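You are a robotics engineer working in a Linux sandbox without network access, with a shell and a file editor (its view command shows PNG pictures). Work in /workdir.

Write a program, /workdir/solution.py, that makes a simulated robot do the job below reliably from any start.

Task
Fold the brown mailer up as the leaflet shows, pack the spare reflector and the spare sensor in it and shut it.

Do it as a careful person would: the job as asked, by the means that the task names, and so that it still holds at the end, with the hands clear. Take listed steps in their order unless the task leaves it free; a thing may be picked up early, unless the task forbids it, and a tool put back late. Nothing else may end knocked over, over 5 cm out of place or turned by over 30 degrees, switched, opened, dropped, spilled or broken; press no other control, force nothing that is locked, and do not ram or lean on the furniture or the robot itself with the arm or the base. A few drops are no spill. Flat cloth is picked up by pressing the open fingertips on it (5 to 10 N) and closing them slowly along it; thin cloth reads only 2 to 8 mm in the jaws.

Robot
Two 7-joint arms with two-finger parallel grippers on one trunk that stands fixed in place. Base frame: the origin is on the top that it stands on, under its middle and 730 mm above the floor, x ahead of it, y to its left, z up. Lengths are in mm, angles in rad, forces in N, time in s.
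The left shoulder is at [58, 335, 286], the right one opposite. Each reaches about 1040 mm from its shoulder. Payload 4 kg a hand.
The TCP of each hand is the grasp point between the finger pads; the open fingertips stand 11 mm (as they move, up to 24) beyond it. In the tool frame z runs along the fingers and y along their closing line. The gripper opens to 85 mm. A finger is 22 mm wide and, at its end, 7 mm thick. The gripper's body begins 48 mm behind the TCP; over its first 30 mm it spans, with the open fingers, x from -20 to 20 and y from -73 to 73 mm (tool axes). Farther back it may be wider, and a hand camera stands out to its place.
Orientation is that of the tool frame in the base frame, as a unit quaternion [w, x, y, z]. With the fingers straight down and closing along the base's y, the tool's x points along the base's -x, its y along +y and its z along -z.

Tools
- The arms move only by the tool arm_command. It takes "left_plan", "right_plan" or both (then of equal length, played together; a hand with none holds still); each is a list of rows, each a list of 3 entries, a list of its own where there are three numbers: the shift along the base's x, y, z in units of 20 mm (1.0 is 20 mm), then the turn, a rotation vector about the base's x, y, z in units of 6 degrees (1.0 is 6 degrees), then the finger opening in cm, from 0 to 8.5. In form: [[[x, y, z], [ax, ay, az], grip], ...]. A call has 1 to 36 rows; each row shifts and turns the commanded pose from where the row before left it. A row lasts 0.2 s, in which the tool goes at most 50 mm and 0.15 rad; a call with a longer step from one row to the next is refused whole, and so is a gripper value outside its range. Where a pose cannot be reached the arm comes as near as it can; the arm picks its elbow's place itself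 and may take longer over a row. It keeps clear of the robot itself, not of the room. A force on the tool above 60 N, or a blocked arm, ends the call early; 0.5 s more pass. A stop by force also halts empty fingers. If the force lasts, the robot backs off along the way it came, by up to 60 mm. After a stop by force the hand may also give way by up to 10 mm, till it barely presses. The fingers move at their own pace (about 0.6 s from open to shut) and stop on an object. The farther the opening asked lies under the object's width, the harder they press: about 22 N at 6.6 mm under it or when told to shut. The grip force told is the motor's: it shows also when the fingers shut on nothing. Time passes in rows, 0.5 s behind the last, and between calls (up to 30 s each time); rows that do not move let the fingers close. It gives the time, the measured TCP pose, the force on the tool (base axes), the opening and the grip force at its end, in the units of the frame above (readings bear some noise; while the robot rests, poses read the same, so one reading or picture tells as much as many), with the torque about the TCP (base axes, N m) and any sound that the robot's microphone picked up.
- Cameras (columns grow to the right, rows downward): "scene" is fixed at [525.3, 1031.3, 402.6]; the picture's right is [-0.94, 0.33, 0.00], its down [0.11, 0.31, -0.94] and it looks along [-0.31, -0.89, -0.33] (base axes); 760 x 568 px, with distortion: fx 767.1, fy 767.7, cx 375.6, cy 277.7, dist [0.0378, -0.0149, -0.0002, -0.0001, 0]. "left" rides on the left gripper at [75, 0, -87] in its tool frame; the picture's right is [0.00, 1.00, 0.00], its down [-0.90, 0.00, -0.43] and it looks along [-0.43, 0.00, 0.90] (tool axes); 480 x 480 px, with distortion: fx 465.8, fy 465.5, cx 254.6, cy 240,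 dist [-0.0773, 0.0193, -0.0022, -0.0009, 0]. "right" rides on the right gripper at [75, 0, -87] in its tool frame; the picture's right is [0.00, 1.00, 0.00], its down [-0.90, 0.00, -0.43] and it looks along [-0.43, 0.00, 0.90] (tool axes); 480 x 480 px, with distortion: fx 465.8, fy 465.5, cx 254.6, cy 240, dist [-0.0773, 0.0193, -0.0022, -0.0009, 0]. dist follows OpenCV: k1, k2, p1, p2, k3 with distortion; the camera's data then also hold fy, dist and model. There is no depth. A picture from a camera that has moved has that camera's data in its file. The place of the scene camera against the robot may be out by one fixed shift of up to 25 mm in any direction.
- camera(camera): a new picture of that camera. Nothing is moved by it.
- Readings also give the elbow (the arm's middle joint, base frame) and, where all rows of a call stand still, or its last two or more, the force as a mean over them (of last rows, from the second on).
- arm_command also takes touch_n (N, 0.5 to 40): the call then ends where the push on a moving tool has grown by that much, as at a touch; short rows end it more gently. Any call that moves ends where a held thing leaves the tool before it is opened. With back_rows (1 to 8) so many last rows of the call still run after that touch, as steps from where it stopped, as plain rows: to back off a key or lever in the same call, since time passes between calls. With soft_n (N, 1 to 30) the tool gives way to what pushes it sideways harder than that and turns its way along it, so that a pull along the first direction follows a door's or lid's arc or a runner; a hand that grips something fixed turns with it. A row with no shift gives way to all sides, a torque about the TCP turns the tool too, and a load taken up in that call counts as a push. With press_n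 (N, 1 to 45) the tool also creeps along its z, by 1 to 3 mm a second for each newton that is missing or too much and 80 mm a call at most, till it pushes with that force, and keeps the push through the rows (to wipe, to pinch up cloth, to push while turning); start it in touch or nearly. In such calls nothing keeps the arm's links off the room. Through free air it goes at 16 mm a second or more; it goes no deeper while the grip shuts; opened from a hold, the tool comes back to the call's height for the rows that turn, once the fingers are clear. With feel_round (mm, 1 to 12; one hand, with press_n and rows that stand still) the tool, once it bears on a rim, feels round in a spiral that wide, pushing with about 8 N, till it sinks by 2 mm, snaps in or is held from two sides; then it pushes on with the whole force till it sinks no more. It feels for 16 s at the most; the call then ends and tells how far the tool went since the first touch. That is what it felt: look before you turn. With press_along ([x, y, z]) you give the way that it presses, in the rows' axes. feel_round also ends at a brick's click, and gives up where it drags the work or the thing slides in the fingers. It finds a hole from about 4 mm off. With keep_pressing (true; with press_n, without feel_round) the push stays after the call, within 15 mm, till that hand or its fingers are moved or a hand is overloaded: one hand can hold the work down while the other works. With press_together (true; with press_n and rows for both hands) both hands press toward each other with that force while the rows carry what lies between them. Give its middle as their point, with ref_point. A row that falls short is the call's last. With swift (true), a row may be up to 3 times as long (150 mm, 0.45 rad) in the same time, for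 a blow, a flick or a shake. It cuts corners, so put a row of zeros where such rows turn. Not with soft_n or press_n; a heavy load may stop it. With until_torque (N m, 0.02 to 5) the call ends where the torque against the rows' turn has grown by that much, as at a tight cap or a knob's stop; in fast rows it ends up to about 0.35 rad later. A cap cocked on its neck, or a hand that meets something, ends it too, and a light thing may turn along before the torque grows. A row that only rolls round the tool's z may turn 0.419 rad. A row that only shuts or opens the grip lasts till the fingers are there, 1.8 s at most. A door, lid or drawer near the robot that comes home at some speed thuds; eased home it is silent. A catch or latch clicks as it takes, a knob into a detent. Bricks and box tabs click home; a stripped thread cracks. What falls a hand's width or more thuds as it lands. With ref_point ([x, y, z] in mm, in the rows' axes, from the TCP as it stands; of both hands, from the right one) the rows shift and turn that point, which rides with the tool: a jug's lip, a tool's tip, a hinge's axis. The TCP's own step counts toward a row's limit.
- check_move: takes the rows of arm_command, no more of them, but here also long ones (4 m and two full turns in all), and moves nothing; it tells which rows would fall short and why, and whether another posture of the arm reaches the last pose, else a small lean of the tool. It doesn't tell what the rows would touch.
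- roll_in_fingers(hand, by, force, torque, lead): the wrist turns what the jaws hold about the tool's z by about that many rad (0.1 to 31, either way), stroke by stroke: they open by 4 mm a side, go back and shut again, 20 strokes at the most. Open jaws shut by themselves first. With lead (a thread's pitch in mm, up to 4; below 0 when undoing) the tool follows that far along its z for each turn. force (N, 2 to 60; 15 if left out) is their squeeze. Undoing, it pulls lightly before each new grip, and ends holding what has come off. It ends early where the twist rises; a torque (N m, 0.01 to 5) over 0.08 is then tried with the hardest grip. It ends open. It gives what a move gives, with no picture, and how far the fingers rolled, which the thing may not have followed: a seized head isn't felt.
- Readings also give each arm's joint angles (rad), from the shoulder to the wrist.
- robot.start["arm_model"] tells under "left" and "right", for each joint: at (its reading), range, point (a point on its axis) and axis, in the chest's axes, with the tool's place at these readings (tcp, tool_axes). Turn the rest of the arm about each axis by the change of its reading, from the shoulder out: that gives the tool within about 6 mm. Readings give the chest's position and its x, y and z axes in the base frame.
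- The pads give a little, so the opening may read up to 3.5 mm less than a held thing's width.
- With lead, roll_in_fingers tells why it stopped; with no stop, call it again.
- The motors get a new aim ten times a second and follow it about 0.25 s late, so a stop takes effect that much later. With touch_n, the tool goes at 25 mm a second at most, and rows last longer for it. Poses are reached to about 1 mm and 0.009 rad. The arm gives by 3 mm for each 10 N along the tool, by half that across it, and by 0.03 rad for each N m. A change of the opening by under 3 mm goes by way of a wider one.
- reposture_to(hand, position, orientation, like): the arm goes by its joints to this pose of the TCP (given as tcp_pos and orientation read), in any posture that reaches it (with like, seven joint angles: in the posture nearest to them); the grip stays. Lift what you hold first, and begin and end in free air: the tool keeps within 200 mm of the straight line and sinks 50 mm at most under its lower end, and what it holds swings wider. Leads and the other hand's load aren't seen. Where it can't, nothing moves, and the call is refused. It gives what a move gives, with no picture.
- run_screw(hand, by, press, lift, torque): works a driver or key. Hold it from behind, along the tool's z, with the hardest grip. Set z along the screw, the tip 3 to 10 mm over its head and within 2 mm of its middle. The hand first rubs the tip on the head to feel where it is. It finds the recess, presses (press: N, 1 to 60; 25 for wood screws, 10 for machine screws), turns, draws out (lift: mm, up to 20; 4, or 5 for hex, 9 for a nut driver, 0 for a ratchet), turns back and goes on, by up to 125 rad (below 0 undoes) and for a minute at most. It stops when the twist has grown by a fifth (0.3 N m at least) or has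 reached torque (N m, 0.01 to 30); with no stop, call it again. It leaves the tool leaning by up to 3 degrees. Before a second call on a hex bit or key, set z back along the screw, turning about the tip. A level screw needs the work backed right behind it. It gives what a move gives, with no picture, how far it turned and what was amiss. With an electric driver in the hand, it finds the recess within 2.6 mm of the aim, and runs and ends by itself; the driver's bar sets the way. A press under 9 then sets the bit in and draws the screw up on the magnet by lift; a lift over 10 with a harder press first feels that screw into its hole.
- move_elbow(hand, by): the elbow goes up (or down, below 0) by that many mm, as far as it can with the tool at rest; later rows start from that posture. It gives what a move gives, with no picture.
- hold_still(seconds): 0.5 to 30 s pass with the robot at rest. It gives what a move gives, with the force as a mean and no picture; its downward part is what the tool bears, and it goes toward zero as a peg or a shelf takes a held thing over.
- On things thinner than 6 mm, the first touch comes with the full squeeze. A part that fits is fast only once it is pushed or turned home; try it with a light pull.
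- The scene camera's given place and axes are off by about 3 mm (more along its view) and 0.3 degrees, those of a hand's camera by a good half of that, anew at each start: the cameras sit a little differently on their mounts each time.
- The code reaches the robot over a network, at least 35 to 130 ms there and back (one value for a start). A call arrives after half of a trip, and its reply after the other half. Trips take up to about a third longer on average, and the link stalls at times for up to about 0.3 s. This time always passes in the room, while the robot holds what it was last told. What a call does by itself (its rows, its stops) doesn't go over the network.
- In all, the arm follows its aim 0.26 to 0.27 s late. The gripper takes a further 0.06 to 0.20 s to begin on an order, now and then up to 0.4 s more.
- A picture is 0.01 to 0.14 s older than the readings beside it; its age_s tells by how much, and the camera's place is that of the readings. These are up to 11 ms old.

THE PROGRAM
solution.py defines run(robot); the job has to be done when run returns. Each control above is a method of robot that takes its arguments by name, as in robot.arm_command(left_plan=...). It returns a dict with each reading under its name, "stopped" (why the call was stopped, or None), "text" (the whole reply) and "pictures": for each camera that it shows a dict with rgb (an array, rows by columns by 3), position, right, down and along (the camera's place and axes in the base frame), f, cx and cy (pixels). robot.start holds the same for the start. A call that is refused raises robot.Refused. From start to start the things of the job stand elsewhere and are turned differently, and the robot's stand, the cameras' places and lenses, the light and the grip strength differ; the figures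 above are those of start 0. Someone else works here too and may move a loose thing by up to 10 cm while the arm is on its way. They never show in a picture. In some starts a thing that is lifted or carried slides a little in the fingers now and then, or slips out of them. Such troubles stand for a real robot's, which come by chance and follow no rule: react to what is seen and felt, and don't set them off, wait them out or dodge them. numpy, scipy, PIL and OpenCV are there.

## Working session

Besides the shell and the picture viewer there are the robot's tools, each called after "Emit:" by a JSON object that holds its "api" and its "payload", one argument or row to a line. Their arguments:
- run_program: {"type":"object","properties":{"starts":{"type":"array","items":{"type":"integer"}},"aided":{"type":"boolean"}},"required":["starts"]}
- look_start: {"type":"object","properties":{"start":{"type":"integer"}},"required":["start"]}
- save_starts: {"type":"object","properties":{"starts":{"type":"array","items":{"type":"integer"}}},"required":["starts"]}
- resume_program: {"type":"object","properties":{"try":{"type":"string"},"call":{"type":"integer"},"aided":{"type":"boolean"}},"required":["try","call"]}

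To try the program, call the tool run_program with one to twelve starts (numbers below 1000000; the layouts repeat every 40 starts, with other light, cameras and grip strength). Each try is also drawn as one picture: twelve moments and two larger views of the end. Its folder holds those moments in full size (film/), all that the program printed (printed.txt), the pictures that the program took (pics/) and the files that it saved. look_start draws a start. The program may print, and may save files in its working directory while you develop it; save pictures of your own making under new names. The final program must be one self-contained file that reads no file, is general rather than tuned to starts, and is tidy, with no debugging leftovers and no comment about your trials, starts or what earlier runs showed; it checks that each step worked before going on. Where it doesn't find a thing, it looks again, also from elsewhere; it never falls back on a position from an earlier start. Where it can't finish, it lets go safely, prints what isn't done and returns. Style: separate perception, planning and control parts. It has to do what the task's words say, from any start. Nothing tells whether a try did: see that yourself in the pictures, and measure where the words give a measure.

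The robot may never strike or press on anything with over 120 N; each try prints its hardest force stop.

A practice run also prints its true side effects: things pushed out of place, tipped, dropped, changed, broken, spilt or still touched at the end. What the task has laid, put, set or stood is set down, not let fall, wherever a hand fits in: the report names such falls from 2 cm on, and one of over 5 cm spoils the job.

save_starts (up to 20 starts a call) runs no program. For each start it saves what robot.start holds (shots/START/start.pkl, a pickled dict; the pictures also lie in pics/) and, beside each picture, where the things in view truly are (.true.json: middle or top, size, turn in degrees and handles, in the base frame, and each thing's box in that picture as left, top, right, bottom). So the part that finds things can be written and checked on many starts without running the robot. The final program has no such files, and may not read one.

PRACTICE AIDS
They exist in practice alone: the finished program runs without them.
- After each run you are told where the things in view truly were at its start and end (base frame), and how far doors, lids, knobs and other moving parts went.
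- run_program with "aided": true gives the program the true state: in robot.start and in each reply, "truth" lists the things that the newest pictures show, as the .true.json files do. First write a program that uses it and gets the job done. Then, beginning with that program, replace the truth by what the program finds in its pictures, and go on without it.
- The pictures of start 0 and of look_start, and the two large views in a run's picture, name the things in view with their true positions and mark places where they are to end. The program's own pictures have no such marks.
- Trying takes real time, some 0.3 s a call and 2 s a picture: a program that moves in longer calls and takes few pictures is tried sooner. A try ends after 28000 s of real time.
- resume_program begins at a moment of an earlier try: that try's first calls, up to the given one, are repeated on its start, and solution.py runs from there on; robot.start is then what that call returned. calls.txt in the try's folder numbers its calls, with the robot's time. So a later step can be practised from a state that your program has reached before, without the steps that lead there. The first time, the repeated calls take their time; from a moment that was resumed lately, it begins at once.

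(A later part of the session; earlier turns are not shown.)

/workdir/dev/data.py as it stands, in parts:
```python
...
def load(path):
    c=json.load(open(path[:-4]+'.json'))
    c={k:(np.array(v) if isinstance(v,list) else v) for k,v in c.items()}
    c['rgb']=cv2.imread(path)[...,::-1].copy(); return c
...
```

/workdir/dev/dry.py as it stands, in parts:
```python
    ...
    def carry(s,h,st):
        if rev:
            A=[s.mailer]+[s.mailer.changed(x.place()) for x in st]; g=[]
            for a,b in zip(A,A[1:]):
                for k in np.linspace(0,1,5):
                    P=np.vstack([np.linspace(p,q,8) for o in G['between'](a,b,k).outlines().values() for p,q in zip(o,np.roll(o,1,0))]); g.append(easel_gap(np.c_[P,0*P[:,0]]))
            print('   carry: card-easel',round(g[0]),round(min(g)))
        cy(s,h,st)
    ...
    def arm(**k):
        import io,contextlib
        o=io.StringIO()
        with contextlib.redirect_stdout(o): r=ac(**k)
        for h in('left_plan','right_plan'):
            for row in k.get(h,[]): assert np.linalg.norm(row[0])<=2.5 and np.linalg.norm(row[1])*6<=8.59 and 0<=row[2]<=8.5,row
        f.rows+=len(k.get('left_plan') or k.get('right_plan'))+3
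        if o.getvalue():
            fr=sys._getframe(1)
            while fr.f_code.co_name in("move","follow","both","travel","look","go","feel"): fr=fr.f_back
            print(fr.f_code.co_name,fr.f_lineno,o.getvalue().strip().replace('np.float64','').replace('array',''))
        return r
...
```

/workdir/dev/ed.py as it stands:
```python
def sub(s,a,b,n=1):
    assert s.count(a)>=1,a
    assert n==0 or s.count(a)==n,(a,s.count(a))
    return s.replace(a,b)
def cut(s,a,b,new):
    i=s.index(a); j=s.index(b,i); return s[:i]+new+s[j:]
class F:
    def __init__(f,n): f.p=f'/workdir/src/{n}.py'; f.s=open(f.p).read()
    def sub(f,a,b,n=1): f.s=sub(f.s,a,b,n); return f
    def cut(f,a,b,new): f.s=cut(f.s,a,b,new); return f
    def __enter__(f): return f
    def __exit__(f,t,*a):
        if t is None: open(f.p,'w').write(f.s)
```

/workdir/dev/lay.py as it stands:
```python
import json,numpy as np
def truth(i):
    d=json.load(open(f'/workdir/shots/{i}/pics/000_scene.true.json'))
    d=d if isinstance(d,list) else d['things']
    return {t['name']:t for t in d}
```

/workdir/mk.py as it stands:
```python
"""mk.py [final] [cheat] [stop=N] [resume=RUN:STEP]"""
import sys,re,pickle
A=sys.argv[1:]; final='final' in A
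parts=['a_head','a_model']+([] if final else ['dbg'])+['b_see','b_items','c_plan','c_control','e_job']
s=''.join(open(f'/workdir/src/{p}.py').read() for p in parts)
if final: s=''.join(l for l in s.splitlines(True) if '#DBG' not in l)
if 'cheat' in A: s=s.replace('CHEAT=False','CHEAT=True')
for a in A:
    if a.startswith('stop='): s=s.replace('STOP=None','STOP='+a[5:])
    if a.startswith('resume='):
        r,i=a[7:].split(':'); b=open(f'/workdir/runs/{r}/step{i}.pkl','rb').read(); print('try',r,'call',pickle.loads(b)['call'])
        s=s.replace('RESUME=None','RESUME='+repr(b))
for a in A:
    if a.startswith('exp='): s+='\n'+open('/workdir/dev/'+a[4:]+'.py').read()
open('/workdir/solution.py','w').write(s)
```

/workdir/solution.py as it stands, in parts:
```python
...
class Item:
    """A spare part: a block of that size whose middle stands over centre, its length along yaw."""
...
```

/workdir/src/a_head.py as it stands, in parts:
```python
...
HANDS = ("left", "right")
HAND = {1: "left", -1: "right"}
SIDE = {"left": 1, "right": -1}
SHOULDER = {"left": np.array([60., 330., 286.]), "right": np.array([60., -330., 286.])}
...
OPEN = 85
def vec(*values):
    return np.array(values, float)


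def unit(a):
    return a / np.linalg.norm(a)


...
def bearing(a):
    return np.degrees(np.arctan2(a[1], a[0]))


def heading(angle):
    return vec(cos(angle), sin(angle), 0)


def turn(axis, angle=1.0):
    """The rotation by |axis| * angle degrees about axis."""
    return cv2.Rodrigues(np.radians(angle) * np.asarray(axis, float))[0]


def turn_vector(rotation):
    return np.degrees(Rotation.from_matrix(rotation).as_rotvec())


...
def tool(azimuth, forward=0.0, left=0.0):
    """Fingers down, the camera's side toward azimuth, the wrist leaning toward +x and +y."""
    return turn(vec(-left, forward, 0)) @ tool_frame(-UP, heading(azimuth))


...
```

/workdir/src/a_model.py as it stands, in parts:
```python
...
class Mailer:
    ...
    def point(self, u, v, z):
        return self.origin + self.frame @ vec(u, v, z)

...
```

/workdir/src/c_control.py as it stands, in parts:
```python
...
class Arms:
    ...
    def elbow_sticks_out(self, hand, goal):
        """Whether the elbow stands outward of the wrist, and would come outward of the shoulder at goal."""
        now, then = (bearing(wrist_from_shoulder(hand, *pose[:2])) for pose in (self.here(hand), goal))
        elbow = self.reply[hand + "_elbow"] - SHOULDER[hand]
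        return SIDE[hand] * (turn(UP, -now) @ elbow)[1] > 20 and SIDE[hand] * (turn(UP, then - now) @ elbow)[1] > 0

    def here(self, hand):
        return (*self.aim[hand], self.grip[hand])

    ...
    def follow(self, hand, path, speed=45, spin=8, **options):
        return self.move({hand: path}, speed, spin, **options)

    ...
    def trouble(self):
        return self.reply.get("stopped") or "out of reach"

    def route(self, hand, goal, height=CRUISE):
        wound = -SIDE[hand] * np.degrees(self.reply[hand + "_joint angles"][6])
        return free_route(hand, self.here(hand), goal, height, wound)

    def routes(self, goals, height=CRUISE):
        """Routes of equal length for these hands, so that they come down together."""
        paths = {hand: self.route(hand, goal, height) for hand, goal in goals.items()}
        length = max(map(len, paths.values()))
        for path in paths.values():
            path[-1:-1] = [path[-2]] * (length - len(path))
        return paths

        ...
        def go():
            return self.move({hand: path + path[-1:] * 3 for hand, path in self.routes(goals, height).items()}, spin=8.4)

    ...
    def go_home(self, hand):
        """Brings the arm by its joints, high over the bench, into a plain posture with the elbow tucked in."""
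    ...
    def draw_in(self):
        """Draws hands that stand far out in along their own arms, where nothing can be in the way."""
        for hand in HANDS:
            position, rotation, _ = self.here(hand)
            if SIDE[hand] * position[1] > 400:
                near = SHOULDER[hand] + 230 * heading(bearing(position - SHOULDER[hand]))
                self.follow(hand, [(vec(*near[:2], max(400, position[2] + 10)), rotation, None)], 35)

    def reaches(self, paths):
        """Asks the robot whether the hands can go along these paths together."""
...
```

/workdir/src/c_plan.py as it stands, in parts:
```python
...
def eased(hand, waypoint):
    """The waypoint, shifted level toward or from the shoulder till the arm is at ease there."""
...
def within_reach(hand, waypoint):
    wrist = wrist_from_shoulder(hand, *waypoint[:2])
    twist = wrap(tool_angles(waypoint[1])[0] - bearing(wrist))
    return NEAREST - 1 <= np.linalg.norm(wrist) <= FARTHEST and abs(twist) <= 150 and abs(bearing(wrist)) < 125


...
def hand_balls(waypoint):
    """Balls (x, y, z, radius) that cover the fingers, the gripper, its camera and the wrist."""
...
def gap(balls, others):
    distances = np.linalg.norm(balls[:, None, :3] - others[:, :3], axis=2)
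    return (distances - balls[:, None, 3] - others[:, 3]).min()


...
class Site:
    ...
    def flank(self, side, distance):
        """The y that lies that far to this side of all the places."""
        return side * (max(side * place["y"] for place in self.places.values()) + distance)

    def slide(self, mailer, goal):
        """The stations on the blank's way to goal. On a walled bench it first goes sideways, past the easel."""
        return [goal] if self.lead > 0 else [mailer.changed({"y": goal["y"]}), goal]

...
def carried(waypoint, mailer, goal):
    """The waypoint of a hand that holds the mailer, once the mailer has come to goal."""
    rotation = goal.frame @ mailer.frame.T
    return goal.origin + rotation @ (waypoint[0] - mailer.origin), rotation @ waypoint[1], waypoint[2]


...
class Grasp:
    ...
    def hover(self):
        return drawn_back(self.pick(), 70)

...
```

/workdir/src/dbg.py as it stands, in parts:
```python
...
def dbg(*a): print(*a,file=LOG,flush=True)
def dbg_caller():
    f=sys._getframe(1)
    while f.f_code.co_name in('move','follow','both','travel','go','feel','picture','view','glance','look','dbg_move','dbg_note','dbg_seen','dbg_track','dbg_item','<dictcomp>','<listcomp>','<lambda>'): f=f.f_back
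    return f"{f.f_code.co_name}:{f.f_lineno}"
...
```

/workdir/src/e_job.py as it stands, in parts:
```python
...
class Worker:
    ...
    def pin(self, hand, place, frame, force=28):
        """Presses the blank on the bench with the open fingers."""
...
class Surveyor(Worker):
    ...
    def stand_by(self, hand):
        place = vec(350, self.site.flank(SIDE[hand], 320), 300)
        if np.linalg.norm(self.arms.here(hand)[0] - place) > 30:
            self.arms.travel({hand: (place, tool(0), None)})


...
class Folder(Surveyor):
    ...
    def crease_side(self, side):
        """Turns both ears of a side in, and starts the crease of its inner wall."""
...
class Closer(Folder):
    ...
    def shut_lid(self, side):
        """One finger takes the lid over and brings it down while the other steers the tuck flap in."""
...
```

Emit:
{"api": "resume_program", "payload": {
  "try": "080_start145",
  "call": 94,
  "aided": true
}}

```text
start 145: the program ran to its end; ended at 122 s after 1 calls; force stops 0; side effects: mailer is still touched; mailer front is still touched; picture: runs/082_start145/film.png
truly, at the start (base frame, mm): brown mailer middle [233.0, -36.0, 2.0], turned 79.0 degrees; spare reflector middle [166.0, 251.0, 9.0], turned 72.0 degrees; brown mailer inside top [229.0, -35.0, 3.0], turned 79.0 degrees; spare sensor middle [233.0, -366.0, 11.0], turned 72.0 degrees; brown mailer right front ear middle [355.0, 77.0, 2.0], turned to -0.0 degrees (shut 90.0, open 0.0); brown mailer left front ear middle [302.0, -187.0, 2.0], turned to -0.0 degrees (shut 90.0, open 0.0); brown mailer right wall top middle [268.0, 135.0, 2.0], turned to 0.0 degrees (shut 90.0, open 0.0); brown mailer front wall middle [329.0, -55.0, 2.0], turned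 to 0.0 degrees (shut 90.0, open 0.0); brown mailer right outer wall middle [261.0, 101.0, 2.0], turned to 0.0 degrees (shut 90.0, open 0.0); brown mailer right inner wall middle [275.0, 169.0, 2.0], turned to 0.0 degrees (shut 90.0, open 0.0); brown mailer left wall top middle [199.0, -208.0, 2.0], turned to 0.0 degrees (shut 90.0, open 0.0); brown mailer left inner wall middle [192.0, -241.0, 2.0], turned to 0.0 degrees (shut 90.0, open 0.0); brown mailer left outer wall middle [206.0, -173.0, 2.0], turned to 0.0 degrees (shut 90.0, open 0.0); brown mailer right back ear middle [165.0, 115.0, 2.0], turned to 0.0 degrees (shut 90.0, open 0.0)
truly, at the end (base frame, mm): brown mailer middle [231.0, -34.0, 2.0], turned 79.0 degrees; spare reflector middle [262.0, 320.0, 9.0], turned 179.0 degrees; brown mailer inside top [227.0, -33.0, 3.0], turned 79.0 degrees; brown mailer front wall middle [322.0, -52.0, 19.0], turned to 33.7 degrees (shut 90.0, open 0.0); brown mailer back wall middle [135.0, -15.0, 2.0], turned to 0.0 degrees (shut 90.0, open 0.0); brown mailer right back ear middle [162.0, 117.0, 2.0], turned to 0.0 degrees (shut 90.0, open 0.0); brown mailer right front ear middle [347.0, 81.0, 18.0], turned to 0.0 degrees (shut 90.0, open 0.0); brown mailer right outer wall middle [258.0, 103.0, 2.0], turned to 0.0 degrees (shut 90.0, open 0.0); brown mailer right wall top middle [265.0, 137.0, 2.0], turned to -0.0 degrees (shut 90.0, open 0.0); brown mailer lid middle [40.0, 3.0, 2.0], turned to -0.0 degrees (shut 90.0, open 0.0); brown mailer right lid wing middle [62.0, 122.0, 2.0], turned to 0.0 degrees (shut 90.0, open 0.0); brown mailer right inner wall middle [271.0, 171.0, 2.0], turned to -0.0 degrees (shut 90.0, open 0.0); brown mailer left back ear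 middle [110.0, -148.0, 2.0], turned to 0.0 degrees (shut 90.0, open 0.0); brown mailer left outer wall middle [204.0, -172.0, 2.0], turned to 0.0 degrees (shut 90.0, open 0.0); brown mailer left wall top middle [198.0, -206.0, 2.0], turned to -0.0 degrees (shut 90.0, open 0.0); brown mailer left lid wing middle [16.0, -115.0, 2.0], turned to -0.0 degrees (shut 90.0, open 0.0)
truly, parts that move: brown mailer right front ear turns from 90 (shut) to 0 (open) degrees: -0 at the start, -0 to -0 on the way, 0 at the end; brown mailer left front ear turns from 90 (shut) to 0 (open) degrees: -0 at the start, -0 to -0 on the way, -0 at the end; brown mailer right wall top turns from 90 (shut) to 0 (open) degrees: 0 at the start, 0 to 0 on the way, -0 at the end; brown mailer front wall turns from 90 (shut) to 0 (open) degrees: 0 at the start, 0 to 33.7 on the way, 33.7 at the end; brown mailer right outer wall turns from 90 (shut) to 0 (open) degrees: 0 at the start, 0 to 0 on the way, 0 at the end; brown mailer right inner wall turns from 90 (shut) to 0 (open) degrees: 0 at the start, 0 to 0 on the way, -0 at the end; brown mailer left wall top turns from 90 (shut) to 0 (open) degrees: 0 at the start, 0 to 0 on the way, -0 at the end; brown mailer left inner wall turns from 90 (shut) to 0 (open) degrees: 0 at the start, 0 to 0 on the way, 0 at the end
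start L [383.9 -24.9  26.9] [ 0.8  0.3 -0.3] R [198.6  13.2  12.9] [ 1.  -7.6 38.5] [-0.38, 0.11, -0.01] 86.1 None
same L [366.3 -19.3  55.1] [13.7 -0.6  3.7] R [196.1  14.7  12.9] [-3.4 -5.  38.5] [-0.42, 0.15, 0.11] 86.1 None
```

```bash
cd /workdir && cat > /tmp/e1.py <<'E'
import sys; sys.path.insert(0,'dev')
from ed import F
with F('c_control') as f:
    f.cut('    def draw_in(self):','    def reaches(self',
'''    def draw_in(self):
        """Draws hands that stand far out in below their own forearms, where nothing can be in the way."""
        for hand, swerve in product(HANDS, (0, 45, -45)):
            position, rotation, _ = self.here(hand)
            forearm = (self.reply[hand + "_elbow"] - position) * (1, 1, 0)
            length = min(np.linalg.norm(forearm), np.linalg.norm((SHOULDER[hand] - position)[:2]) - 230)
            if SIDE[hand] * position[1] > 400 and length > 0 and (not swerve or self.reply["stopped"]):
                near = position + (min(length, 50) if swerve else length) * heading(bearing(forearm) + swerve)
                self.follow(hand, [(vec(*near[:2], max(400, position[2] + 10)), rotation, None)], 25)

''')
E
grep -n "def cut" -A8 dev/ed.py; python3 - <<'E'
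import pickle
s=pickle.load(open('/workdir/shots/130/start.pkl','rb')); print([k for k in s])
E
```

```text
5:def cut(s,a,b,new):
6-    i=s.index(a); j=s.index(b,i); return s[:i]+new+s[j:]
7-class F:
8-    def __init__(f,n): f.p=f'/workdir/src/{n}.py'; f.s=open(f.p).read()
9-    def sub(f,a,b,n=1): f.s=sub(f.s,a,b,n); return f
10:    def cut(f,a,b,new): f.s=cut(f.s,a,b,new); return f
11-    def __enter__(f): return f
12-    def __exit__(f,t,*a):
13-        if t is None: open(f.p,'w').write(f.s)
['stopped', 'text', 'clock', 'left_tcp_pos', 'left_orientation', 'left_contact_force', 'left_wrist_torque', 'left_opening', 'left_finger_force', 'left_joint angles', 'left_elbow', 'right_tcp_pos', 'right_orientation', 'right_contact_force', 'right_wrist_torque', 'right_opening', 'right_finger_force', 'right_joint angles', 'right_elbow', 'chest position', 'chest axes', 'pictures', 'arm_model']
```

```bash
cd /workdir && cat > /tmp/e1.py <<'E'
import sys; sys.path.insert(0,'dev')
from ed import F
with F('c_control') as f:
    f.cut('    def draw_in(self):','    def reaches(self',
'''    def draw_in(self, hand):
        """Draws a hand that stands far out in below its own forearm, where nothing should be in the way.
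        If something is, it steps aside first."""
        for aside in (0, -40, 80):
            position, rotation, _ = self.here(hand)
            forearm = (self.reply[hand + "_elbow"] - position) * (1, 1, 0)
            length = min(np.linalg.norm(forearm), np.linalg.norm((SHOULDER[hand] - position)[:2]) - 230)
            if SIDE[hand] * position[1] < 400 or length < 0:
                return
            near = vec(*position[:2], max(400, position[2] + 10)) + length * unit(forearm)
            if self.follow(hand, [(point + aside * X, rotation, None) for point in (position, near)], 25):
                return

''')
    f.cut('    def travel(self, goals','        def go():',
'''    def turns(self, goals, height):
        """The goals in groups: all in one if the hands keep apart on their routes, else in the safer order."""
        if len(goals) == 1:
            return [goals]
        ways = {hand: sampled([self.here(hand)] + path) for hand, path in self.routes(goals, height).items()}
        orders = [(hands_gap(*ways.values()), [goals])]
        for first, second in (HANDS, HANDS[::-1]):
            if orders[0][0] < 25:
                room = min(hands_gap(ways[first], ways[second][:1]), hands_gap(ways[first][-1:], ways[second]))
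                orders.append((room - 5, [{hand: goals[hand]} for hand in (first, second)]))
        if len(orders) > 1: dbg("TURNS", [round(order[0]) for order in orders])  #DBG
        return max(orders, key=lambda order: order[0])[1]

    def travel(self, goals, height=CRUISE):
        """Goes through free air to a waypoint for each hand, and comes to rest there."""
        for hand, goal in goals.items():
            if self.elbow_sticks_out(hand, goal):
                self.go_home(hand)
        for group in self.turns(goals, height):
            self._travel(group, height)

    def _travel(self, goals, height):
        """What the readings show of a lasting offset at the goals is taken into the aim."""
''')
    f.sub('''        for hand, goal in goals.items():
            if self.elbow_sticks_out(hand, goal):
                self.go_home(hand)
        if not go():''','''        if not go():''')
with F('c_plan') as f:
    f.sub('''def robot_balls():''','''def sampled(path):
    """The waypoints of the path, with three more on each leg."""
    return [(p0 + k * (p1 - p0), turn(turn_vector(r1 @ r0.T), k) @ r0, OPEN if opening is None else opening)
            for (p0, r0, _), (p1, r1, opening) in zip(path, path[1:]) for k in np.linspace(0, 1, 5)]


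def hands_gap(way, other):
    """The least room between two hands that go along these ways together; on a shorter way a hand waits."""
    pairs = zip_longest(way, other, fillvalue=min(way, other, key=len)[-1])
    return min(gap(hand_balls(one), hand_balls(two)) for one, two in pairs)


def robot_balls():''')
with F('a_head') as f:
    f.sub('from itertools import islice, product','from itertools import islice, product, zip_longest')
with F('e_job') as f:
    f.sub('''        self.arms.draw_in()
''','''        for hand in HANDS:
            self.arms.draw_in(hand)
''')
    f.sub('self.pin(HAND[-side], place, frame, 42)','self.pin(HAND[-side], place, frame, 37)')
E
python3 /tmp/e1.py && python3 mk.py && sed -i 's/"move","follow","both","travel","look","go","feel"/"move","follow","both","travel","_travel","look","go","feel"/' dev/dry.py && sed -i "s/'travel','go'/'travel','_travel','turns','go'/" src/dbg.py && python3 mk.py && for n in 156 143 3; do python3 dev/dry.py $n | cut -c1-200; grep -B1 -A1 TURNS log.txt | cut -c1-150; done; rm -f step*.pkl
```

```text
start 156
{'flat': (280, 0), 'rising': (380, 0), 'wings': (280, 0), 'tuck': (280, 0), 'shut': (280, 0)}
fetch_blank 1633 !! 28 {'hh': 1} {'right': ([ 240., -120.,  100.])}
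carry 1578 !! 29 {'hh': 1} {'left': ([367.8,  40. ,  60. ])}
fold_front_wall 1650 !! 35 {'hh': 29} {'left': ([317.8,  37.1,  61.1])}
fold_front_wall 1653 !! 36 {'hh': 28} {'left': ([303.3,  37.1,  27.4])}
fold_front_wall 1654 !! 37 {'hh': 28} {'left': ([380. ,  35. ,  76.2])}
fold_front_wall 1656 !! 38 {'hh': 29} {'left': ([365., 150., 250.]), 'right': ([ 365., -150.,  250.])}
crease_side 1674 !! 50 {'hh': 9} {'left': ([192.2,  59.2,  33.9])}
crease_side 1675 !! 51 {'hh': 10} {'left': ([192.2, 140.5,  72.4])}
crease_side 1674 !! 70 {'hh': 10} {'right': ([192.2, -59.2,  33.9])}
crease_side 1675 !! 71 {'hh': 11} {'right': ([ 192.2, -140.5,   72.4])}
enter_wings 1869 !! 192 {'right j6': (1.98)} {'left': ([324.5,  93.9,  92.1]), 'right': ([324.5, -93.9,  92.1])}
leave_wing 1873 !! 193 {'right j6': (2.04)} {'right': ([364. , -96.5, 106.4])}
leave_wing 1874 !! 194 {'right j6': (1.98)} {'right': ([ 405., -190.,  165.])}
leave_wing 1873 !! 198 {'left j6': (1.96)} {'left': ([364. ,  96.5, 106.4])}
shut_lid 1901 !! 212 {'hh': 19} {'left': ([329.2,   0. , 100.7])}
shut_lid 1902 !! 213 {'hh': 17} {'left': ([329.2,   0. ,  83.7])}
shut_lid 1903 !! 214 {'hh': 18} {'left': ([329.2, 130. , 183.7]), 'right': ([ 230.9, -130. ,  189.7])}
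Done: the mailer is folded, packed and shut.
calls 218 time 573.8000000000001
handle 1 40 (0, 0, 0) -90 (40, 45, 3.0) (180, 0)
TURNS [-17, -22, 74]
#20 fetch_blank:1618 r 176,-18,164 F0,0,30 g85 sw-115 | 
start 143
{'flat': (280, 0), 'rising': (380, 0), 'wings': (280, 0), 'tuck': (280, 0), 'shut': (280, 0)}
approach 1457 !! 6 {'right j6': (1.97), 'right robot': -74} {'right': ([ 114.1, -206.4,   78.8])}
transfer 1482 !! 8 {'right robot': 9} {'right': ([  68.7, -217.7,   26.8])}
go_home 1219 !! 14 {'right j6': (2.02)} {'right': ([ 297.9, -320.8,  330. ])}
fetch_blank 1618 !! 16 {'hh': 34} {'left': ([349.6, 171.2, 250. ]), 'right': ([181. , 146.8, 164. ])}
fetch_blank 1633 !! 27 {'hh': 1} {'right': ([ 240., -120.,  100.])}
carry 1578 !! 28 {'hh': 29} {'left': ([367.8,  40. ,  60. ])}
fold_front_wall 1650 !! 34 {'hh': 29} {'left': ([317.8,  37.1,  61.1])}
fold_front_wall 1653 !! 35 {'hh': 28} {'left': ([303.3,  37.1,  27.4])}
fold_front_wall 1654 !! 36 {'hh': 28} {'left': ([380. ,  35. ,  76.2])}
fold_front_wall 1656 !! 37 {'hh': 29} {'left': ([365., 150., 250.]), 'right': ([ 365., -150.,  250.])}
crease_side 1674 !! 49 {'hh': 9} {'left': ([192.2,  59.2,  33.9])}
crease_side 1675 !! 50 {'hh': 10} {'left': ([192.2, 140.5,  72.4])}
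crease_side 1674 !! 69 {'hh': 10} {'right': ([192.2, -59.2,  33.9])}
crease_side 1675 !! 70 {'hh': 11} {'right': ([ 192.2, -140.5,   72.4])}
leave_wing 1873 !! 192 {'right j6': (2.04)} {'right': ([364. , -96.5, 106.4])}
leave_wing 1874 !! 193 {'right j6': (1.98)} {'right': ([ 405., -190.,  165.])}
leave_wing 1873 !! 197 {'left j6': (1.96)} {'left': ([364. ,  96.5, 106.4])}
shut_lid 1901 !! 211 {'hh': 19} {'left': ([329.2,   0. , 100.7])}
shut_lid 1902 !! 212 {'hh': 17} {'left': ([329.2,   0. ,  83.7])}
shut_lid 1903 !! 213 {'hh': 18} {'left': ([329.2, 130. , 183.7]), 'right': ([ 230.9, -130. ,  189.7])}
Done: the mailer is folded, packed and shut.
calls 217 time 568.6
start 3
{'flat': (378, -150), 'rising': (440, -150), 'wings': (285, -150), 'tuck': (242, -140), 'shut': (178, -160)}
   carry: card-easel 48 48
fetch_blank 1633 !! 45 {'hh': 32} {'left': ([337.5, -30. , 100. ])}
   carry: card-easel 60 60
carry 1578 !! 46 {'hh': 32} {'right': ([ 465.3, -190. ,   60. ])}
fold_front_wall 1650 !! 52 {'hh': 28} {'right': ([ 415.3, -187.1,   61.1])}
fold_front_wall 1653 !! 53 {'hh': 28} {'right': ([ 400.8, -187.1,   27.4])}
fold_front_wall 1654 !! 54 {'hh': 29} {'right': ([ 477.5, -185. ,   76.2])}
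fold_front_wall 1656 !! 55 {'hh': 28} {'left': ([462.5,   0. , 250. ]), 'right': ([ 462.5, -300. ,  250. ])}
crease_side 1674 !! 67 {'hh': 9} {'left': ([289.7, -90.8,  33.9])}
crease_side 1675 !! 68 {'hh': 10} {'left': ([289.7,  -9.5,  72.4])}
crease_side 1674 !! 87 {'hh': 10} {'right': ([ 289.7, -209.2,   33.9])}
crease_side 1675 !! 88 {'hh': 11} {'right': ([ 289.7, -290.5,   72.4])}
go_home 1219 !! 96 {'left j6': (1.99)} {'left': ([462.5,  -0. , 330. ])}
   carry: card-easel 242 242
   carry: card-easel 248 248
   carry: card-easel 251 248
leave_wing 1873 !! 217 {'left j6': (2.03)} {'left': ([261.5, -63.5, 106.4])}
leave_wing 1874 !! 218 {'left j6': (1.97)} {'left': ([302.5,  30. , 165. ])}
shut_lid 1901 !! 236 {'hh': 19} {'right': ([ 226.7, -160. ,  100.7])}
shut_lid 1902 !! 237 {'hh': 17} {'right': ([ 226.7, -160. ,   83.7])}
shut_lid 1903 !! 238 {'hh': 18} {'left': ([128.4, -30. , 189.7]), 'right': ([ 226.7, -290. ,  183.7])}
Done: the mailer is folded, packed and shut.
calls 242 time 654.4000000000001
```

```bash
cd /workdir && time (for n in $(seq 0 39); do python3 dev/dry.py $n > /tmp/dry_$n.txt; echo "$n: $(grep -h TURNS log.txt | tr '\n' ' ') $(grep -h "^handle" log.txt)"; grep "'hh'" /tmp/dry_$n.txt | grep -v "crease_side 167[45]\|shut_lid 190\|fold_front_wall 165[0346]" | grep -v "'hh': [23][0-9]" | cut -c1-160; done); rm -f step*.pkl
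```

```text
0:  handle 1 40 (0, 0, 0) -90 (40, 45, 3.0) (180, 0)
1:  handle 1 40 (0, 0, 0) -90 (40, 45, 3.0) (180, 0)
2:  handle 1 40 (0, 0, 0) -90 (40, 45, 3.0) (180, 0)
fetch_blank 1633 !! 26 {'hh': 3} {'right': ([ 240., -120.,  100.])}
carry 1578 !! 27 {'hh': 1} {'left': ([367.8,  40. ,  60. ])}
3:  handle -1 -40 (0, 0, 0) 90 (-40, 45, 3.0) (-180, 0)
4:  handle 1 40 (0, 0, 0) -90 (40, 45, 3.0) (180, 0)
fetch_blank 1633 !! 27 {'hh': 1} {'right': ([ 240., -120.,  100.])}
5: TURNS [25, 20, 74]  handle 1 40 (0, 0, 0) -90 (40, 45, 3.0) (180, 0)
6:  handle 1 40 (0, 0, 0) -90 (40, 45, 3.0) (180, 0)
7:  handle 1 40 (0, 0, 0) -90 (40, 45, 3.0) (180, 0)
8:  handle 1 40 (0, 0, 0) -90 (40, 45, 3.0) (180, 0)
fetch_blank 1633 !! 27 {'hh': 18} {'right': ([ 240., -120.,  100.])}
9:  handle -1 -40 (0, 0, 0) 90 (-40, 45, 3.0) (-180, 0)
10:  handle 1 40 (0, 0, 0) -90 (40, 45, 3.0) (180, 0)
11:  handle -1 -40 (0, 0, 0) 90 (-40, 45, 3.0) (-180, 0)
12: TURNS [18, 13, 74]  handle 1 40 (0, 0, 0) -90 (40, 45, 3.0) (180, 0)
13:  handle 1 40 (0, 0, 0) -90 (40, 45, 3.0) (180, 0)
fetch_blank 1633 !! 18 {'hh': 12} {'right': ([ 240., -120.,  100.])}
14:  handle 1 40 (0, 0, 0) -90 (40, 45, 3.0) (180, 0)
15:  handle 1 40 (0, 0, 0) -90 (40, 45, 3.0) (180, 0)
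16: TURNS [23, 18, 74]  handle 1 40 (0, 0, 0) -90 (40, 45, 3.0) (180, 0)
17:  handle 1 10 (0, 0, 0) -90 (10, 45, 3.0) (180, 0)
18:  handle 1 40 (0, 0, 0) -90 (40, 45, 3.0) (180, 0)
19: TURNS [21, 16, 74]  handle 1 40 (0, 0, 0) -90 (40, 45, 3.0) (180, 0)
fetch_blank 1633 !! 27 {'hh': 1} {'right': ([ 240., -120.,  100.])}
carry 1578 !! 28 {'hh': 2} {'left': ([367.8,  40. ,  60. ])}
20: TURNS [19, -9, 74]  handle 1 40 (0, 0, 0) -90 (40, 45, 3.0) (180, 0)
fetch_blank 1633 !! 28 {'hh': 13} {'right': ([ 240., -120.,  100.])}
carry 1578 !! 29 {'hh': 12} {'left': ([367.8,  40. ,  60. ])}
21:  handle 1 40 (0, 0, 0) -90 (40, 45, 3.0) (180, 0)
22:  handle -1 -40 (0, 0, 0) 90 (-40, 45, 3.0) (-180, 0)
23:  handle 1 40 (0, 0, 0) -90 (40, 45, 3.0) (180, 0)
fetch_blank 1633 !! 27 {'hh': 1} {'right': ([ 240., -120.,  100.])}
24: TURNS [12, -3, 74]  handle 1 40 (0, 0, 0) -90 (40, 45, 3.0) (180, 0)
fetch_blank 1633 !! 28 {'hh': 14} {'right': ([ 240., -120.,  100.])}
carry 1578 !! 29 {'hh': 15} {'left': ([367.8,  40. ,  60. ])}
25:  handle 1 40 (0, 0, 0) -90 (40, 45, 3.0) (180, 0)
26: TURNS [-2, -7, 74]  handle 1 40 (0, 0, 0) -90 (40, 45, 3.0) (180, 0)
fetch_blank 1633 !! 28 {'hh': 6} {'right': ([ 240., -120.,  100.])}
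carry 1578 !! 29 {'hh': 6} {'left': ([367.8,  40. ,  60. ])}
27: TURNS [8, -23, 74]  handle 1 40 (0, 0, 0) -90 (40, 45, 3.0) (180, 0)
carry 1578 !! 29 {'hh': 18} {'left': ([367.8,  40. ,  60. ])}
28:  handle 1 40 (0, 0, 0) -90 (40, 45, 3.0) (180, 0)
29:  handle 1 40 (0, 0, 0) -90 (40, 45, 3.0) (180, 0)
fetch_blank 1633 !! 34 {'hh': 3} {'right': ([ 240., -120.,  100.])}
carry 1578 !! 35 {'hh': 11} {'left': ([367.8,  40. ,  60. ])}
Still running in the background as job /tmp/bash_jobs.1000/9dd0cb3145af (pid 14939).
```

```bash
cd /workdir && cat /tmp/bash_jobs.1000/9dd0cb3145af/rc 2>/dev/null; tail -n 32 /tmp/bash_jobs.1000/9dd0cb3145af/stdout; grep -n "def handhand" -B14 -A8 dev/model.py
```

```text
0
24: TURNS [12, -3, 74]  handle 1 40 (0, 0, 0) -90 (40, 45, 3.0) (180, 0)
fetch_blank 1633 !! 28 {'hh': 14} {'right': ([ 240., -120.,  100.])}
carry 1578 !! 29 {'hh': 15} {'left': ([367.8,  40. ,  60. ])}
25:  handle 1 40 (0, 0, 0) -90 (40, 45, 3.0) (180, 0)
26: TURNS [-2, -7, 74]  handle 1 40 (0, 0, 0) -90 (40, 45, 3.0) (180, 0)
fetch_blank 1633 !! 28 {'hh': 6} {'right': ([ 240., -120.,  100.])}
carry 1578 !! 29 {'hh': 6} {'left': ([367.8,  40. ,  60. ])}
27: TURNS [8, -23, 74]  handle 1 40 (0, 0, 0) -90 (40, 45, 3.0) (180, 0)
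carry 1578 !! 29 {'hh': 18} {'left': ([367.8,  40. ,  60. ])}
28:  handle 1 40 (0, 0, 0) -90 (40, 45, 3.0) (180, 0)
29:  handle 1 40 (0, 0, 0) -90 (40, 45, 3.0) (180, 0)
fetch_blank 1633 !! 34 {'hh': 3} {'right': ([ 240., -120.,  100.])}
carry 1578 !! 35 {'hh': 11} {'left': ([367.8,  40. ,  60. ])}
30:  handle 1 40 (0, 0, 0) -90 (40, 45, 3.0) (180, 0)
31:  handle 1 40 (0, 0, 0) -90 (40, 45, 3.0) (180, 0)
32: TURNS [16, -23, 72]  handle 1 40 (0, 0, 0) -90 (40, 45, 3.0) (180, 0)
33:  handle 1 40 (0, 0, 0) -90 (40, 45, 3.0) (180, 0)
fetch_blank 1633 !! 18 {'hh': 13} {'right': ([ 240., -120.,  100.])}
34:  handle -1 -40 (0, 0, 0) 90 (-40, 45, 3.0) (-180, 0)
35:  handle 1 40 (0, 0, 0) -90 (40, 45, 3.0) (180, 0)
36: TURNS [-17, -22, 74]  handle 1 40 (0, 0, 0) -90 (40, 45, 3.0) (180, 0)
fetch_blank 1633 !! 28 {'hh': 1} {'right': ([ 240., -120.,  100.])}
carry 1578 !! 29 {'hh': 1} {'left': ([367.8,  40. ,  60. ])}
37: TURNS [13, 8, 74]  handle 1 40 (0, 0, 0) -90 (40, 45, 3.0) (180, 0)
fetch_blank 1633 !! 28 {'hh': 7} {'right': ([ 240., -120.,  100.])}
carry 1578 !! 29 {'hh': 9} {'left': ([367.8,  40. ,  60. ])}
38: TURNS [21, 16, 60]  handle 1 70 (0, 0, 0) -90 (70, 45, 3.0) (180, 0)
fetch_blank 1633 !! 19 {'hh': 2} {'right': ([ 240., -120.,  100.])}
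carry 1578 !! 20 {'hh': 5} {'left': ([367.8,  70. ,  60. ])}
39:  handle 1 40 (0, 0, 0) -90 (40, 45, 3.0) (180, 0)
fetch_blank 1633 !! 18 {'hh': 1} {'right': ([ 240., -120.,  100.])}
carry 1578 !! 19 {'hh': 1} {'left': ([367.8,  40. ,  60. ])}
57-def clear(p,R,w,ang,lim=6,skip=()):
58-    """p,R in box frame -> list of near (part,panel,dist)"""
59-    out=[]; T=panels(ang)
60-    for k,H in hand(w).items():
61-        W=H@R.T+p
62-        if W[:,2].min()<lim and (k,'table') not in skip: out.append((k,'table',round(W[:,2].min(),1)))
63-        for n,(Rp,tp) in T.items():
64-            if (k,n) in skip: continue
65-            L=(W-tp)@Rp; m=abs(L[:,2]-1.5)<lim+1.5
66-            if not m.any(): continue
67-            L=L[m]; d=np.hypot(polydist(PAN[n][3],L[:,:2]),L[:,2]-1.5).min()-1.5
68-            if d<lim: out.append((k,n,round(d,1)))
69-    return [(a,b,float(c)) for a,b,c in out]
70-from scipy.spatial import cKDTree
71:def handhand(a,b):
72-    f=lambda p,R,w:np.vstack(list(hand(w).values()))[::3]@R.T+p
73-    return cKDTree(f(*a)).query(f(*b))[0].min()
74-AM=pickle.load(open('/workdir/shots/0/start.pkl','rb'))['arm_model']
75-CH=A([0,0,285.9])
76-def fk(h,q):
77-    m=AM[h]; R=np.eye(3); t=np.zeros(3); ax=[]; pt=[]
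78-    for a,c,d in zip(A(m['axis']),A(m['point']),A(q)-m['at']):
79-        ax.append(R@a); pt.append(R@c+t+CH); Q=rv(unit(a)*d); t=t+R@(c-Q@c); R=R@Q
```

```bash
cd /workdir && cat > /tmp/e2.py <<'E'
import sys; sys.path.insert(0,'dev')
from ed import F
with F('e_job') as f:
    f.sub('''        goal = self.site.places["flat"]
        self.arms.travel({HAND[-side]: (goal.point(-side * 120, 40, 100), goal.tool(180), None)}, 0)
        self.carry(hand, self.site.slide(self.mailer, goal))
''','''        stations = self.site.slide(self.mailer, self.site.places["flat"])
        self.unpin(-side, stations)
        self.carry(hand, stations)
''')
    f.sub('''    def turn_blank(self):''','''    def unpin(self, side, stations):
        """Lifts the pinning hand to where it is clear of the other, which will carry the blank through the stations."""
        hand, hold = HAND[side], self.arms.here(HAND[-side])
        carrier = sampled([hold] + [carried(hold, self.mailer, station) for station in stations])

        def room(pose):
            way = sampled([self.arms.here(hand)] + self.arms.route(hand, pose, 0))
            return min(hands_gap(way, [hold]), hands_gap([pose], carrier), gap(hand_balls(pose), self.site.fixed) + 15, 35)

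        poses = [eased(hand, (mailer.point(side * u, v, 100), mailer.tool(180), OPEN))
                 for mailer in (stations[-1], self.mailer) for u, v in ((120, 40), (0, 55), (-40, 45), (60, 70), (200, 40))]
        dbg("UNPIN", [round(room(pose)) for pose in poses])  #DBG
        self.arms.travel({hand: max(poses, key=room)}, 0)

    def turn_blank(self):''')
E
python3 /tmp/e2.py && python3 mk.py stop=5 && mkdir -p /tmp/d1 /tmp/d2 && cat > dev/dryall.sh <<'E'
#!/bin/bash
# dryall.sh PATTERN N... : dry runs, two at a time; prints log lines matching PATTERN and near hand-hand / robot gaps
pat=$1; shift
one(){ d=/tmp/dry_$2; mkdir -p $d; cd $d; python3 /workdir/dev/dry.py $2 > out.txt 2>&1
 { echo "$2: $(grep -h "$1" log.txt | tr '\n' ' ')"; grep "'hh'\|robot'\|easel'\|wall'\|Error\|req" out.txt | grep -v "^crease_side.*'hh': \(9\|1[01]\)}\|^shut_lid.*'hh': 1[789]}" | grep -v "{'hh': [23][0-9]}" | cut -c1-170; } > sum.txt; }
export -f one
printf '%s\n' "$@" | xargs -P2 -I{} bash -c "one '$pat' {}"
for n in "$@"; do cat /tmp/dry_$n/sum.txt; done
E
chmod +x dev/dryall.sh; rm -f /tmp/dry_*.txt; time dev/dryall.sh UNPIN 2 4 8 13 19 20 23 24 26 27 29 33 36 37 38 39 0 11 3 17
```

```text
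2: UNPIN [-14, 24, 16, 26, 1, 29, 29, 29, 29, 29] 
4: UNPIN [-10, -18, -33, 0, -8, 17, 29, 29, 29, -24] 
approach 1457 !! 6 {'right j6': (2.0), 'right robot': -73} {'right': ([ 133.4, -168.2,   88.4])}
8: UNPIN [14, 29, 29, 29, 29, 29, 29, 29, 29, 29] 
13: UNPIN [13, -26, -24, 9, 25, 29, 29, 29, 7, 29] 
19: UNPIN [-18, 24, 17, 26, -4, 29, 29, 29, 29, 29] 
approach 1457 !! 5 {'left robot': -77, 'left j6': (2.03)} {'left': ([198.4, 225.4,  87. ])}
20: UNPIN [9, 29, 29, 29, -15, 29, 29, 29, 29, 29] 
23: UNPIN [-9, -21, -17, 0, -3, 24, 29, 29, 29, -14] 
approach 1457 !! 6 {'right j6': (1.98), 'right robot': -74} {'right': ([ 114.1, -206.4,   78.8])}
transfer 1482 !! 8 {'right robot': 9} {'right': ([  68.7, -217.7,   26.8])}
24: UNPIN [11, 29, 29, 29, -13, 17, 29, 29, 29, -13] 
26: UNPIN [4, 29, 29, 29, -18, 29, 29, 29, 29, 29] 
27: UNPIN [14, 29, 29, 29, -23, 29, 29, 29, 29, 29] 
29: UNPIN [-6, 20, 24, 10, 0, 29, 29, 29, 29, 29] 
33: UNPIN [14, 29, 29, 29, 12, 29, 29, 29, 29, 29] 
36: UNPIN [-23, 11, 23, 19, -36, 29, 29, 29, 29, 5] 
37: UNPIN [2, 29, 29, 29, 1, 29, 29, 29, 29, 29] 
38: UNPIN [-9, -17, -20, -15, 6, 29, 13, 29, 9, 29] 
unpin 1593 !! 19 {'right robot': 3} {'right': ([ 92. , -98.9, 100. ])}
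39: UNPIN [-27, -14, -3, -28, -12, 29, 29, 29, -7, 18] 
unpin 1593 !! 18 {'right robot': 4} {'right': ([ 83.8, -97.9, 100. ])}
0: UNPIN [19, 29, 29, 29, 17, 29, 29, 29, 29, 29] 
11: UNPIN [29, 22, 16, 29, 29, 29, 29, 29, 29, 29] 
3: UNPIN [28, 29, 26, 29, 29, 29, 29, 29, 29, 29] 
17: UNPIN [29, 29, 29, 29, 29, 27, 29, 16, 29, 26] 
real	1m0.089s
user	1m54.825s
sys	0m1.604s
```

```bash
cd /tmp/dry_4 && sed -n 1,16p log.txt | cut -c1-160; cd /workdir; python3 - <<'E'
import os; os.chdir('/tmp/dry_4')
G={}; exec(open('/workdir/solution.py').read(),G); globals().update({k:v for k,v in G.items() if not k.startswith('__')})
import sys; sys.path.insert(0,'/workdir/dev')
from lay import truth
T=truth(4)
for n in Item.SIZES: print(n,T['spare '+n]['centre'],T['spare '+n]['yaw'])
E
grep -h "^grasp" runs/07[345]_*/log.txt runs/080*/log.txt | awk '{print $5}' | sort -n | uniq -c | tr '\n' ' '
```

```text
STEP 0 finding the mailer and the spare parts call=0 clock=0
#2 views_from:1366 l 300,240,400 F0,0,30 g85 sw-309 r 300,-240,400 F0,0,30 g85 sw-309 | 
#3 views_from:1366 l 380,150,400 F0,0,30 g85 sw-288 r 380,-150,400 F0,0,30 g85 sw-288 | 
#4 views_from:1366 l 300,240,400 F0,0,30 g85 sw-309 r 300,-240,400 F0,0,30 g85 sw-309 | 
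STEP 1 making room call=4 clock=0
STEP 2 making room call=4 clock=0
#5 stand_by:1414 l 350,320,300 F0,0,30 g85 sw-330 | 
check right ok
grasp sensor right 180 30 0 0 0 [ 273.3 -320.    62.7]
#7 approach:1457 r 133,-168,88 F0,0,30 g67 sw-206 | 
ITEM#7 approach:1464 sensor [  98. -193.] -145 [1.0, 1.0]
#8 transfer:1481 r 120,-178,59 F0,0,30 g67 sw-202 | 
#9 transfer:1482 r 105,-188,28 F0,0,30 g67 sw-197 | 
#10 transfer:1483 r 105,-188,28 F0,0,30 g41 sw-197 | 
#11 transfer:1489 r 273,-320,63 F0,0,30 g41 sw-330 | 
#12 transfer:1491 r 273,-320,25 F0,0,30 g41 sw-330 | 
reflector [192.0, 409.0, 9.0] 178.0
sensor [98.0, -193.0, 11.0] -145.0
      5 0       4 6      55 10       6 12       8 14       9 18       5 22      12 24       4 26       4 30       5 34       3 36       1 42       1 48 
```

```bash
cd /workdir && cat > /tmp/e3.py <<'E'
import sys; sys.path.insert(0,'dev')
from ed import F
with F('e_job') as f:
    f.sub('''            return min(hands_gap(way, [hold]), hands_gap([pose], carrier), gap(hand_balls(pose), self.site.fixed) + 15, 35)
''','''            off_fixed = min(gap(hand_balls(waypoint), self.site.fixed) for waypoint in way)
            return min(hands_gap(way, [hold]), hands_gap([pose], carrier), off_fixed + 12, 25)
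''')
    f.sub('''        place = vec(350, self.site.flank(SIDE[hand], 320), 300)
''','''        place = vec(350, self.site.flank(SIDE[hand], 320), 240)
''')
    f.sub('''        for grasp, way in islice(plans(item), 40):
            self.stand_by(HAND[-SIDE[grasp.hand]])
''','''        for hand in HANDS:
            self.stand_by(hand)
        for grasp, way in islice(plans(item), 40):
''')
E
python3 /tmp/e3.py && python3 mk.py stop=5 && time dev/dryall.sh "^grasp" $(seq 0 39)
```

```text
0: grasp sensor left 0 0 0 0 0 [310.2 336.6  60.5] 
1: grasp reflector left 0 30 12 0 0 [272.5 320.   61.4] 
go_home 1219 !! 8 {'left robot': 5} {'left': ([ 14.5, 173.9, 330. ])}
approach 1461 !! 9 {'left robot': 3} {'left': ([ 14.5, 173.9,  87. ])}
transfer 1490 !! 13 {'left robot': 4} {'left': ([272.5, 320. ,  61.4])}
2: grasp reflector left 0 24 0 0 0 [271.1 320.   61.4] 
3: grasp reflector right 180 18 0 0 0 [ 269.6 -465.    61.1] 
4: grasp sensor right 180 30 0 0 0 [ 273.3 -320.    62.7] 
5: grasp reflector left 0 0 0 0 0 [310.5 317.8  58.9] 
6: grasp sensor right 180 36 0 0 0 [ 274.7 -320.    62.4] 
7: grasp sensor right 180 24 0 0 0 [ 271.7 -320.    62.8] 
8: grasp reflector left 0 6 0 0 0 [278.5 319.5  59.9] 
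9: 
10: grasp reflector left 180 24 0 0 0 [271.1 320.   61.4] 
11: 
12: grasp reflector left 0 24 0 0 0 [271.1 320.   61.4] 
13: 
14: 
15: grasp sensor right 0 30 0 0 0 [ 273.3 -320.    62.7] 
16: grasp reflector left 0 24 0 0 0 [271.1 320.   61.4] 
17: grasp sensor right 0 18 0 0 0 [ 270.1 -320.    62.7] 
18: grasp reflector left 180 36 0 0 0 [273.8 320.   61.1] 
19: grasp reflector left 0 30 0 0 0 [272.5 320.   61.4] 
20: grasp reflector left 0 6 0 0 0 [278.5 319.5  59.9] 
21: grasp reflector left 180 6 0 0 0 [278.5 319.5  59.9] 
22: grasp reflector left 0 18 0 0 0 [269.6 320.   61.1] 
23: grasp sensor right 0 42 12 15 17.0 [ 291.  -320.    61.8] 
transfer 1483 !! 9 {'right robot': 9} {'right': ([  68.7, -217.7,   26.8])}
24: grasp reflector left 180 6 0 0 0 [278.5 319.5  59.9] 
25: grasp reflector left 180 36 0 0 0 [273.8 320.   61.1] 
26: grasp reflector left 0 24 0 0 0 [271.1 320.   61.4] 
27: grasp reflector left 180 6 0 0 0 [278.5 319.5  59.9] 
28: 
29: grasp reflector left 180 12 0 0 0 [268.1 320.   60.6] grasp sensor right 180 36 0 0 0 [ 274.7 -320.    62.4] 
30: grasp reflector left 0 12 0 0 0 [268.1 320.   60.6] 
31: 
32: grasp reflector left 180 24 0 0 0 [271.1 320.   61.4] 
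approach 1458 !! 7 {'left robot': -8} {'left': ([ 49.2, 152.3,  90.3])}
go_home 1219 !! 8 {'left robot': -6} {'left': ([ 49.2, 152.3, 330. ])}
approach 1461 !! 9 {'left robot': -8} {'left': ([ 49.2, 152.3,  90.3])}
transfer 1482 !! 10 {'left robot': -8} {'left': ([ 52.3, 165.8,  59.3])}
transfer 1483 !! 11 {'left robot': -1} {'left': ([ 55.6, 180.1,  26.4])}
transfer 1484 !! 12 {'left robot': 6} {'left': ([ 55.6, 180.1,  26.4])}
transfer 1490 !! 13 {'left robot': 7} {'left': ([271.1, 320. ,  61.4])}
33: 
34: grasp reflector right 0 0 0 15 0 [ 295.  -545.    58.9] 
transfer 1490 !! 11 {'right robot': -4, 'right wrist': 246} {'right': ([ 295. , -545. ,   58.9])}
35: grasp reflector left 0 24 0 0 0 [271.1 320.   61.4] 
36: grasp reflector left 180 12 0 0 0 [268.1 320.   60.6] 
37: grasp reflector left 0 18 0 0 0 [269.6 320.   61.1] 
38: 
39: 
real	2m6.507s
user	4m1.326s
sys	0m3.179s
```

```bash
cd /workdir && cat > /tmp/e4.py <<'E'
import sys; sys.path.insert(0,'dev')
from ed import F
with F('c_plan') as f:
    f.sub('''        if room > 5:
            columns''','''        if room > 5:
            room = min(room, gap(hand_balls(grasp.hover()), obstacles))
            columns''')
    f.sub('''    return all(within_reach(hand, pose) and gap(hand_balls(pose), obstacles) > 5 for pose in way)''',
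'''    return all(within_reach(hand, pose) for pose in way) and all(gap(hand_balls(pose), obstacles) > 4 for pose in sampled(way))''')
E
python3 /tmp/e4.py && python3 mk.py stop=3 && time dev/dryall.sh "^grasp" $(seq 0 39) | grep -v ": $"
```

```text
0: grasp sensor left 0 0 0 0 0 [310.2 336.6  60.5] 
1: grasp reflector left 0 30 12 0 0 [272.5 320.   61.4] 
go_home 1220 !! 8 {'left robot': 5} {'left': ([ 14.5, 173.9, 330. ])}
approach 1462 !! 9 {'left robot': 3} {'left': ([ 14.5, 173.9,  87. ])}
transfer 1491 !! 13 {'left robot': 4} {'left': ([272.5, 320. ,  61.4])}
2: grasp reflector left 0 24 0 0 0 [271.1 320.   61.4] 
3: grasp reflector right 180 18 0 0 0 [ 269.6 -465.    61.1] 
4: grasp sensor right 180 30 0 0 0 [ 273.3 -320.    62.7] 
5: grasp reflector left 0 0 0 0 0 [310.5 317.8  58.9] 
6: grasp sensor right 180 36 0 0 0 [ 274.7 -320.    62.4] 
7: grasp sensor right 180 24 0 0 0 [ 271.7 -320.    62.8] 
8: grasp reflector left 0 6 0 0 0 [278.5 319.5  59.9] 
10: grasp reflector left 180 24 0 0 0 [271.1 320.   61.4] 
12: grasp reflector left 0 24 0 0 0 [271.1 320.   61.4] 
15: grasp sensor right 0 30 0 0 0 [ 273.3 -320.    62.7] 
16: grasp reflector left 0 24 0 0 0 [271.1 320.   61.4] 
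17: grasp sensor right 0 18 0 0 0 [ 270.1 -320.    62.7] 
18: grasp reflector left 180 36 0 0 0 [273.8 320.   61.1] 
19: grasp reflector left 0 30 0 0 0 [272.5 320.   61.4] 
20: grasp reflector left 0 6 0 0 0 [278.5 319.5  59.9] 
21: grasp reflector left 180 6 0 0 0 [278.5 319.5  59.9] 
22: grasp reflector left 0 18 0 0 0 [269.6 320.   61.1] 
23: grasp sensor right 0 42 12 15 17.0 [ 291.  -320.    61.8] 
transfer 1484 !! 9 {'right robot': 9} {'right': ([  68.7, -217.7,   26.8])}
24: grasp reflector left 180 6 0 0 0 [278.5 319.5  59.9] 
25: grasp reflector left 180 36 0 0 0 [273.8 320.   61.1] 
26: grasp reflector left 0 24 0 0 0 [271.1 320.   61.4] 
27: grasp reflector left 180 6 0 0 0 [278.5 319.5  59.9] 
29: grasp reflector left 180 12 0 0 0 [268.1 320.   60.6] grasp sensor right 180 36 0 0 0 [ 274.7 -320.    62.4] 
30: grasp reflector left 0 12 0 0 0 [268.1 320.   60.6] 
32: grasp reflector left 180 24 22 0 0 [271.1 320.   61.4] 
34: grasp reflector right 0 0 -12 15 -12.0 [ 295.  -545.    58.9] 
transfer 1491 !! 11 {'right robot': 9, 'right wrist': 247} {'right': ([ 295. , -545. ,   58.9])}
35: grasp reflector left 0 24 0 0 0 [271.1 320.   61.4] 
36: grasp reflector left 180 12 0 0 0 [268.1 320.   60.6] 
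37: grasp reflector left 0 18 0 0 0 [269.6 320.   61.1] 
real	0m46.054s
user	1m26.806s
sys	0m3.008s
```

```bash
cd /workdir && python3 mk.py stop=5 && cat > dev/trouble.sh <<'E'
#!/bin/bash
# trouble.sh RUN : the failures, stops and odd lines of each try
for d in /workdir/runs/$1_start*; do echo "== ${d##*_} $(grep STEP $d/log.txt | tail -1 | cut -c1-60)"; grep -h "FAILED\|TURNS\|stopped\|out of reach\|Traceback" $d/log.txt | grep -v "as much as was asked\|^check\|FAILED.*was stopped\|FAILED.*did not get\|left the tool" | cut -c1-${2:-230}; grep -h "Error" $d/printed.txt; done
E
chmod +x dev/trouble.sh
```

```text
(no output)
```

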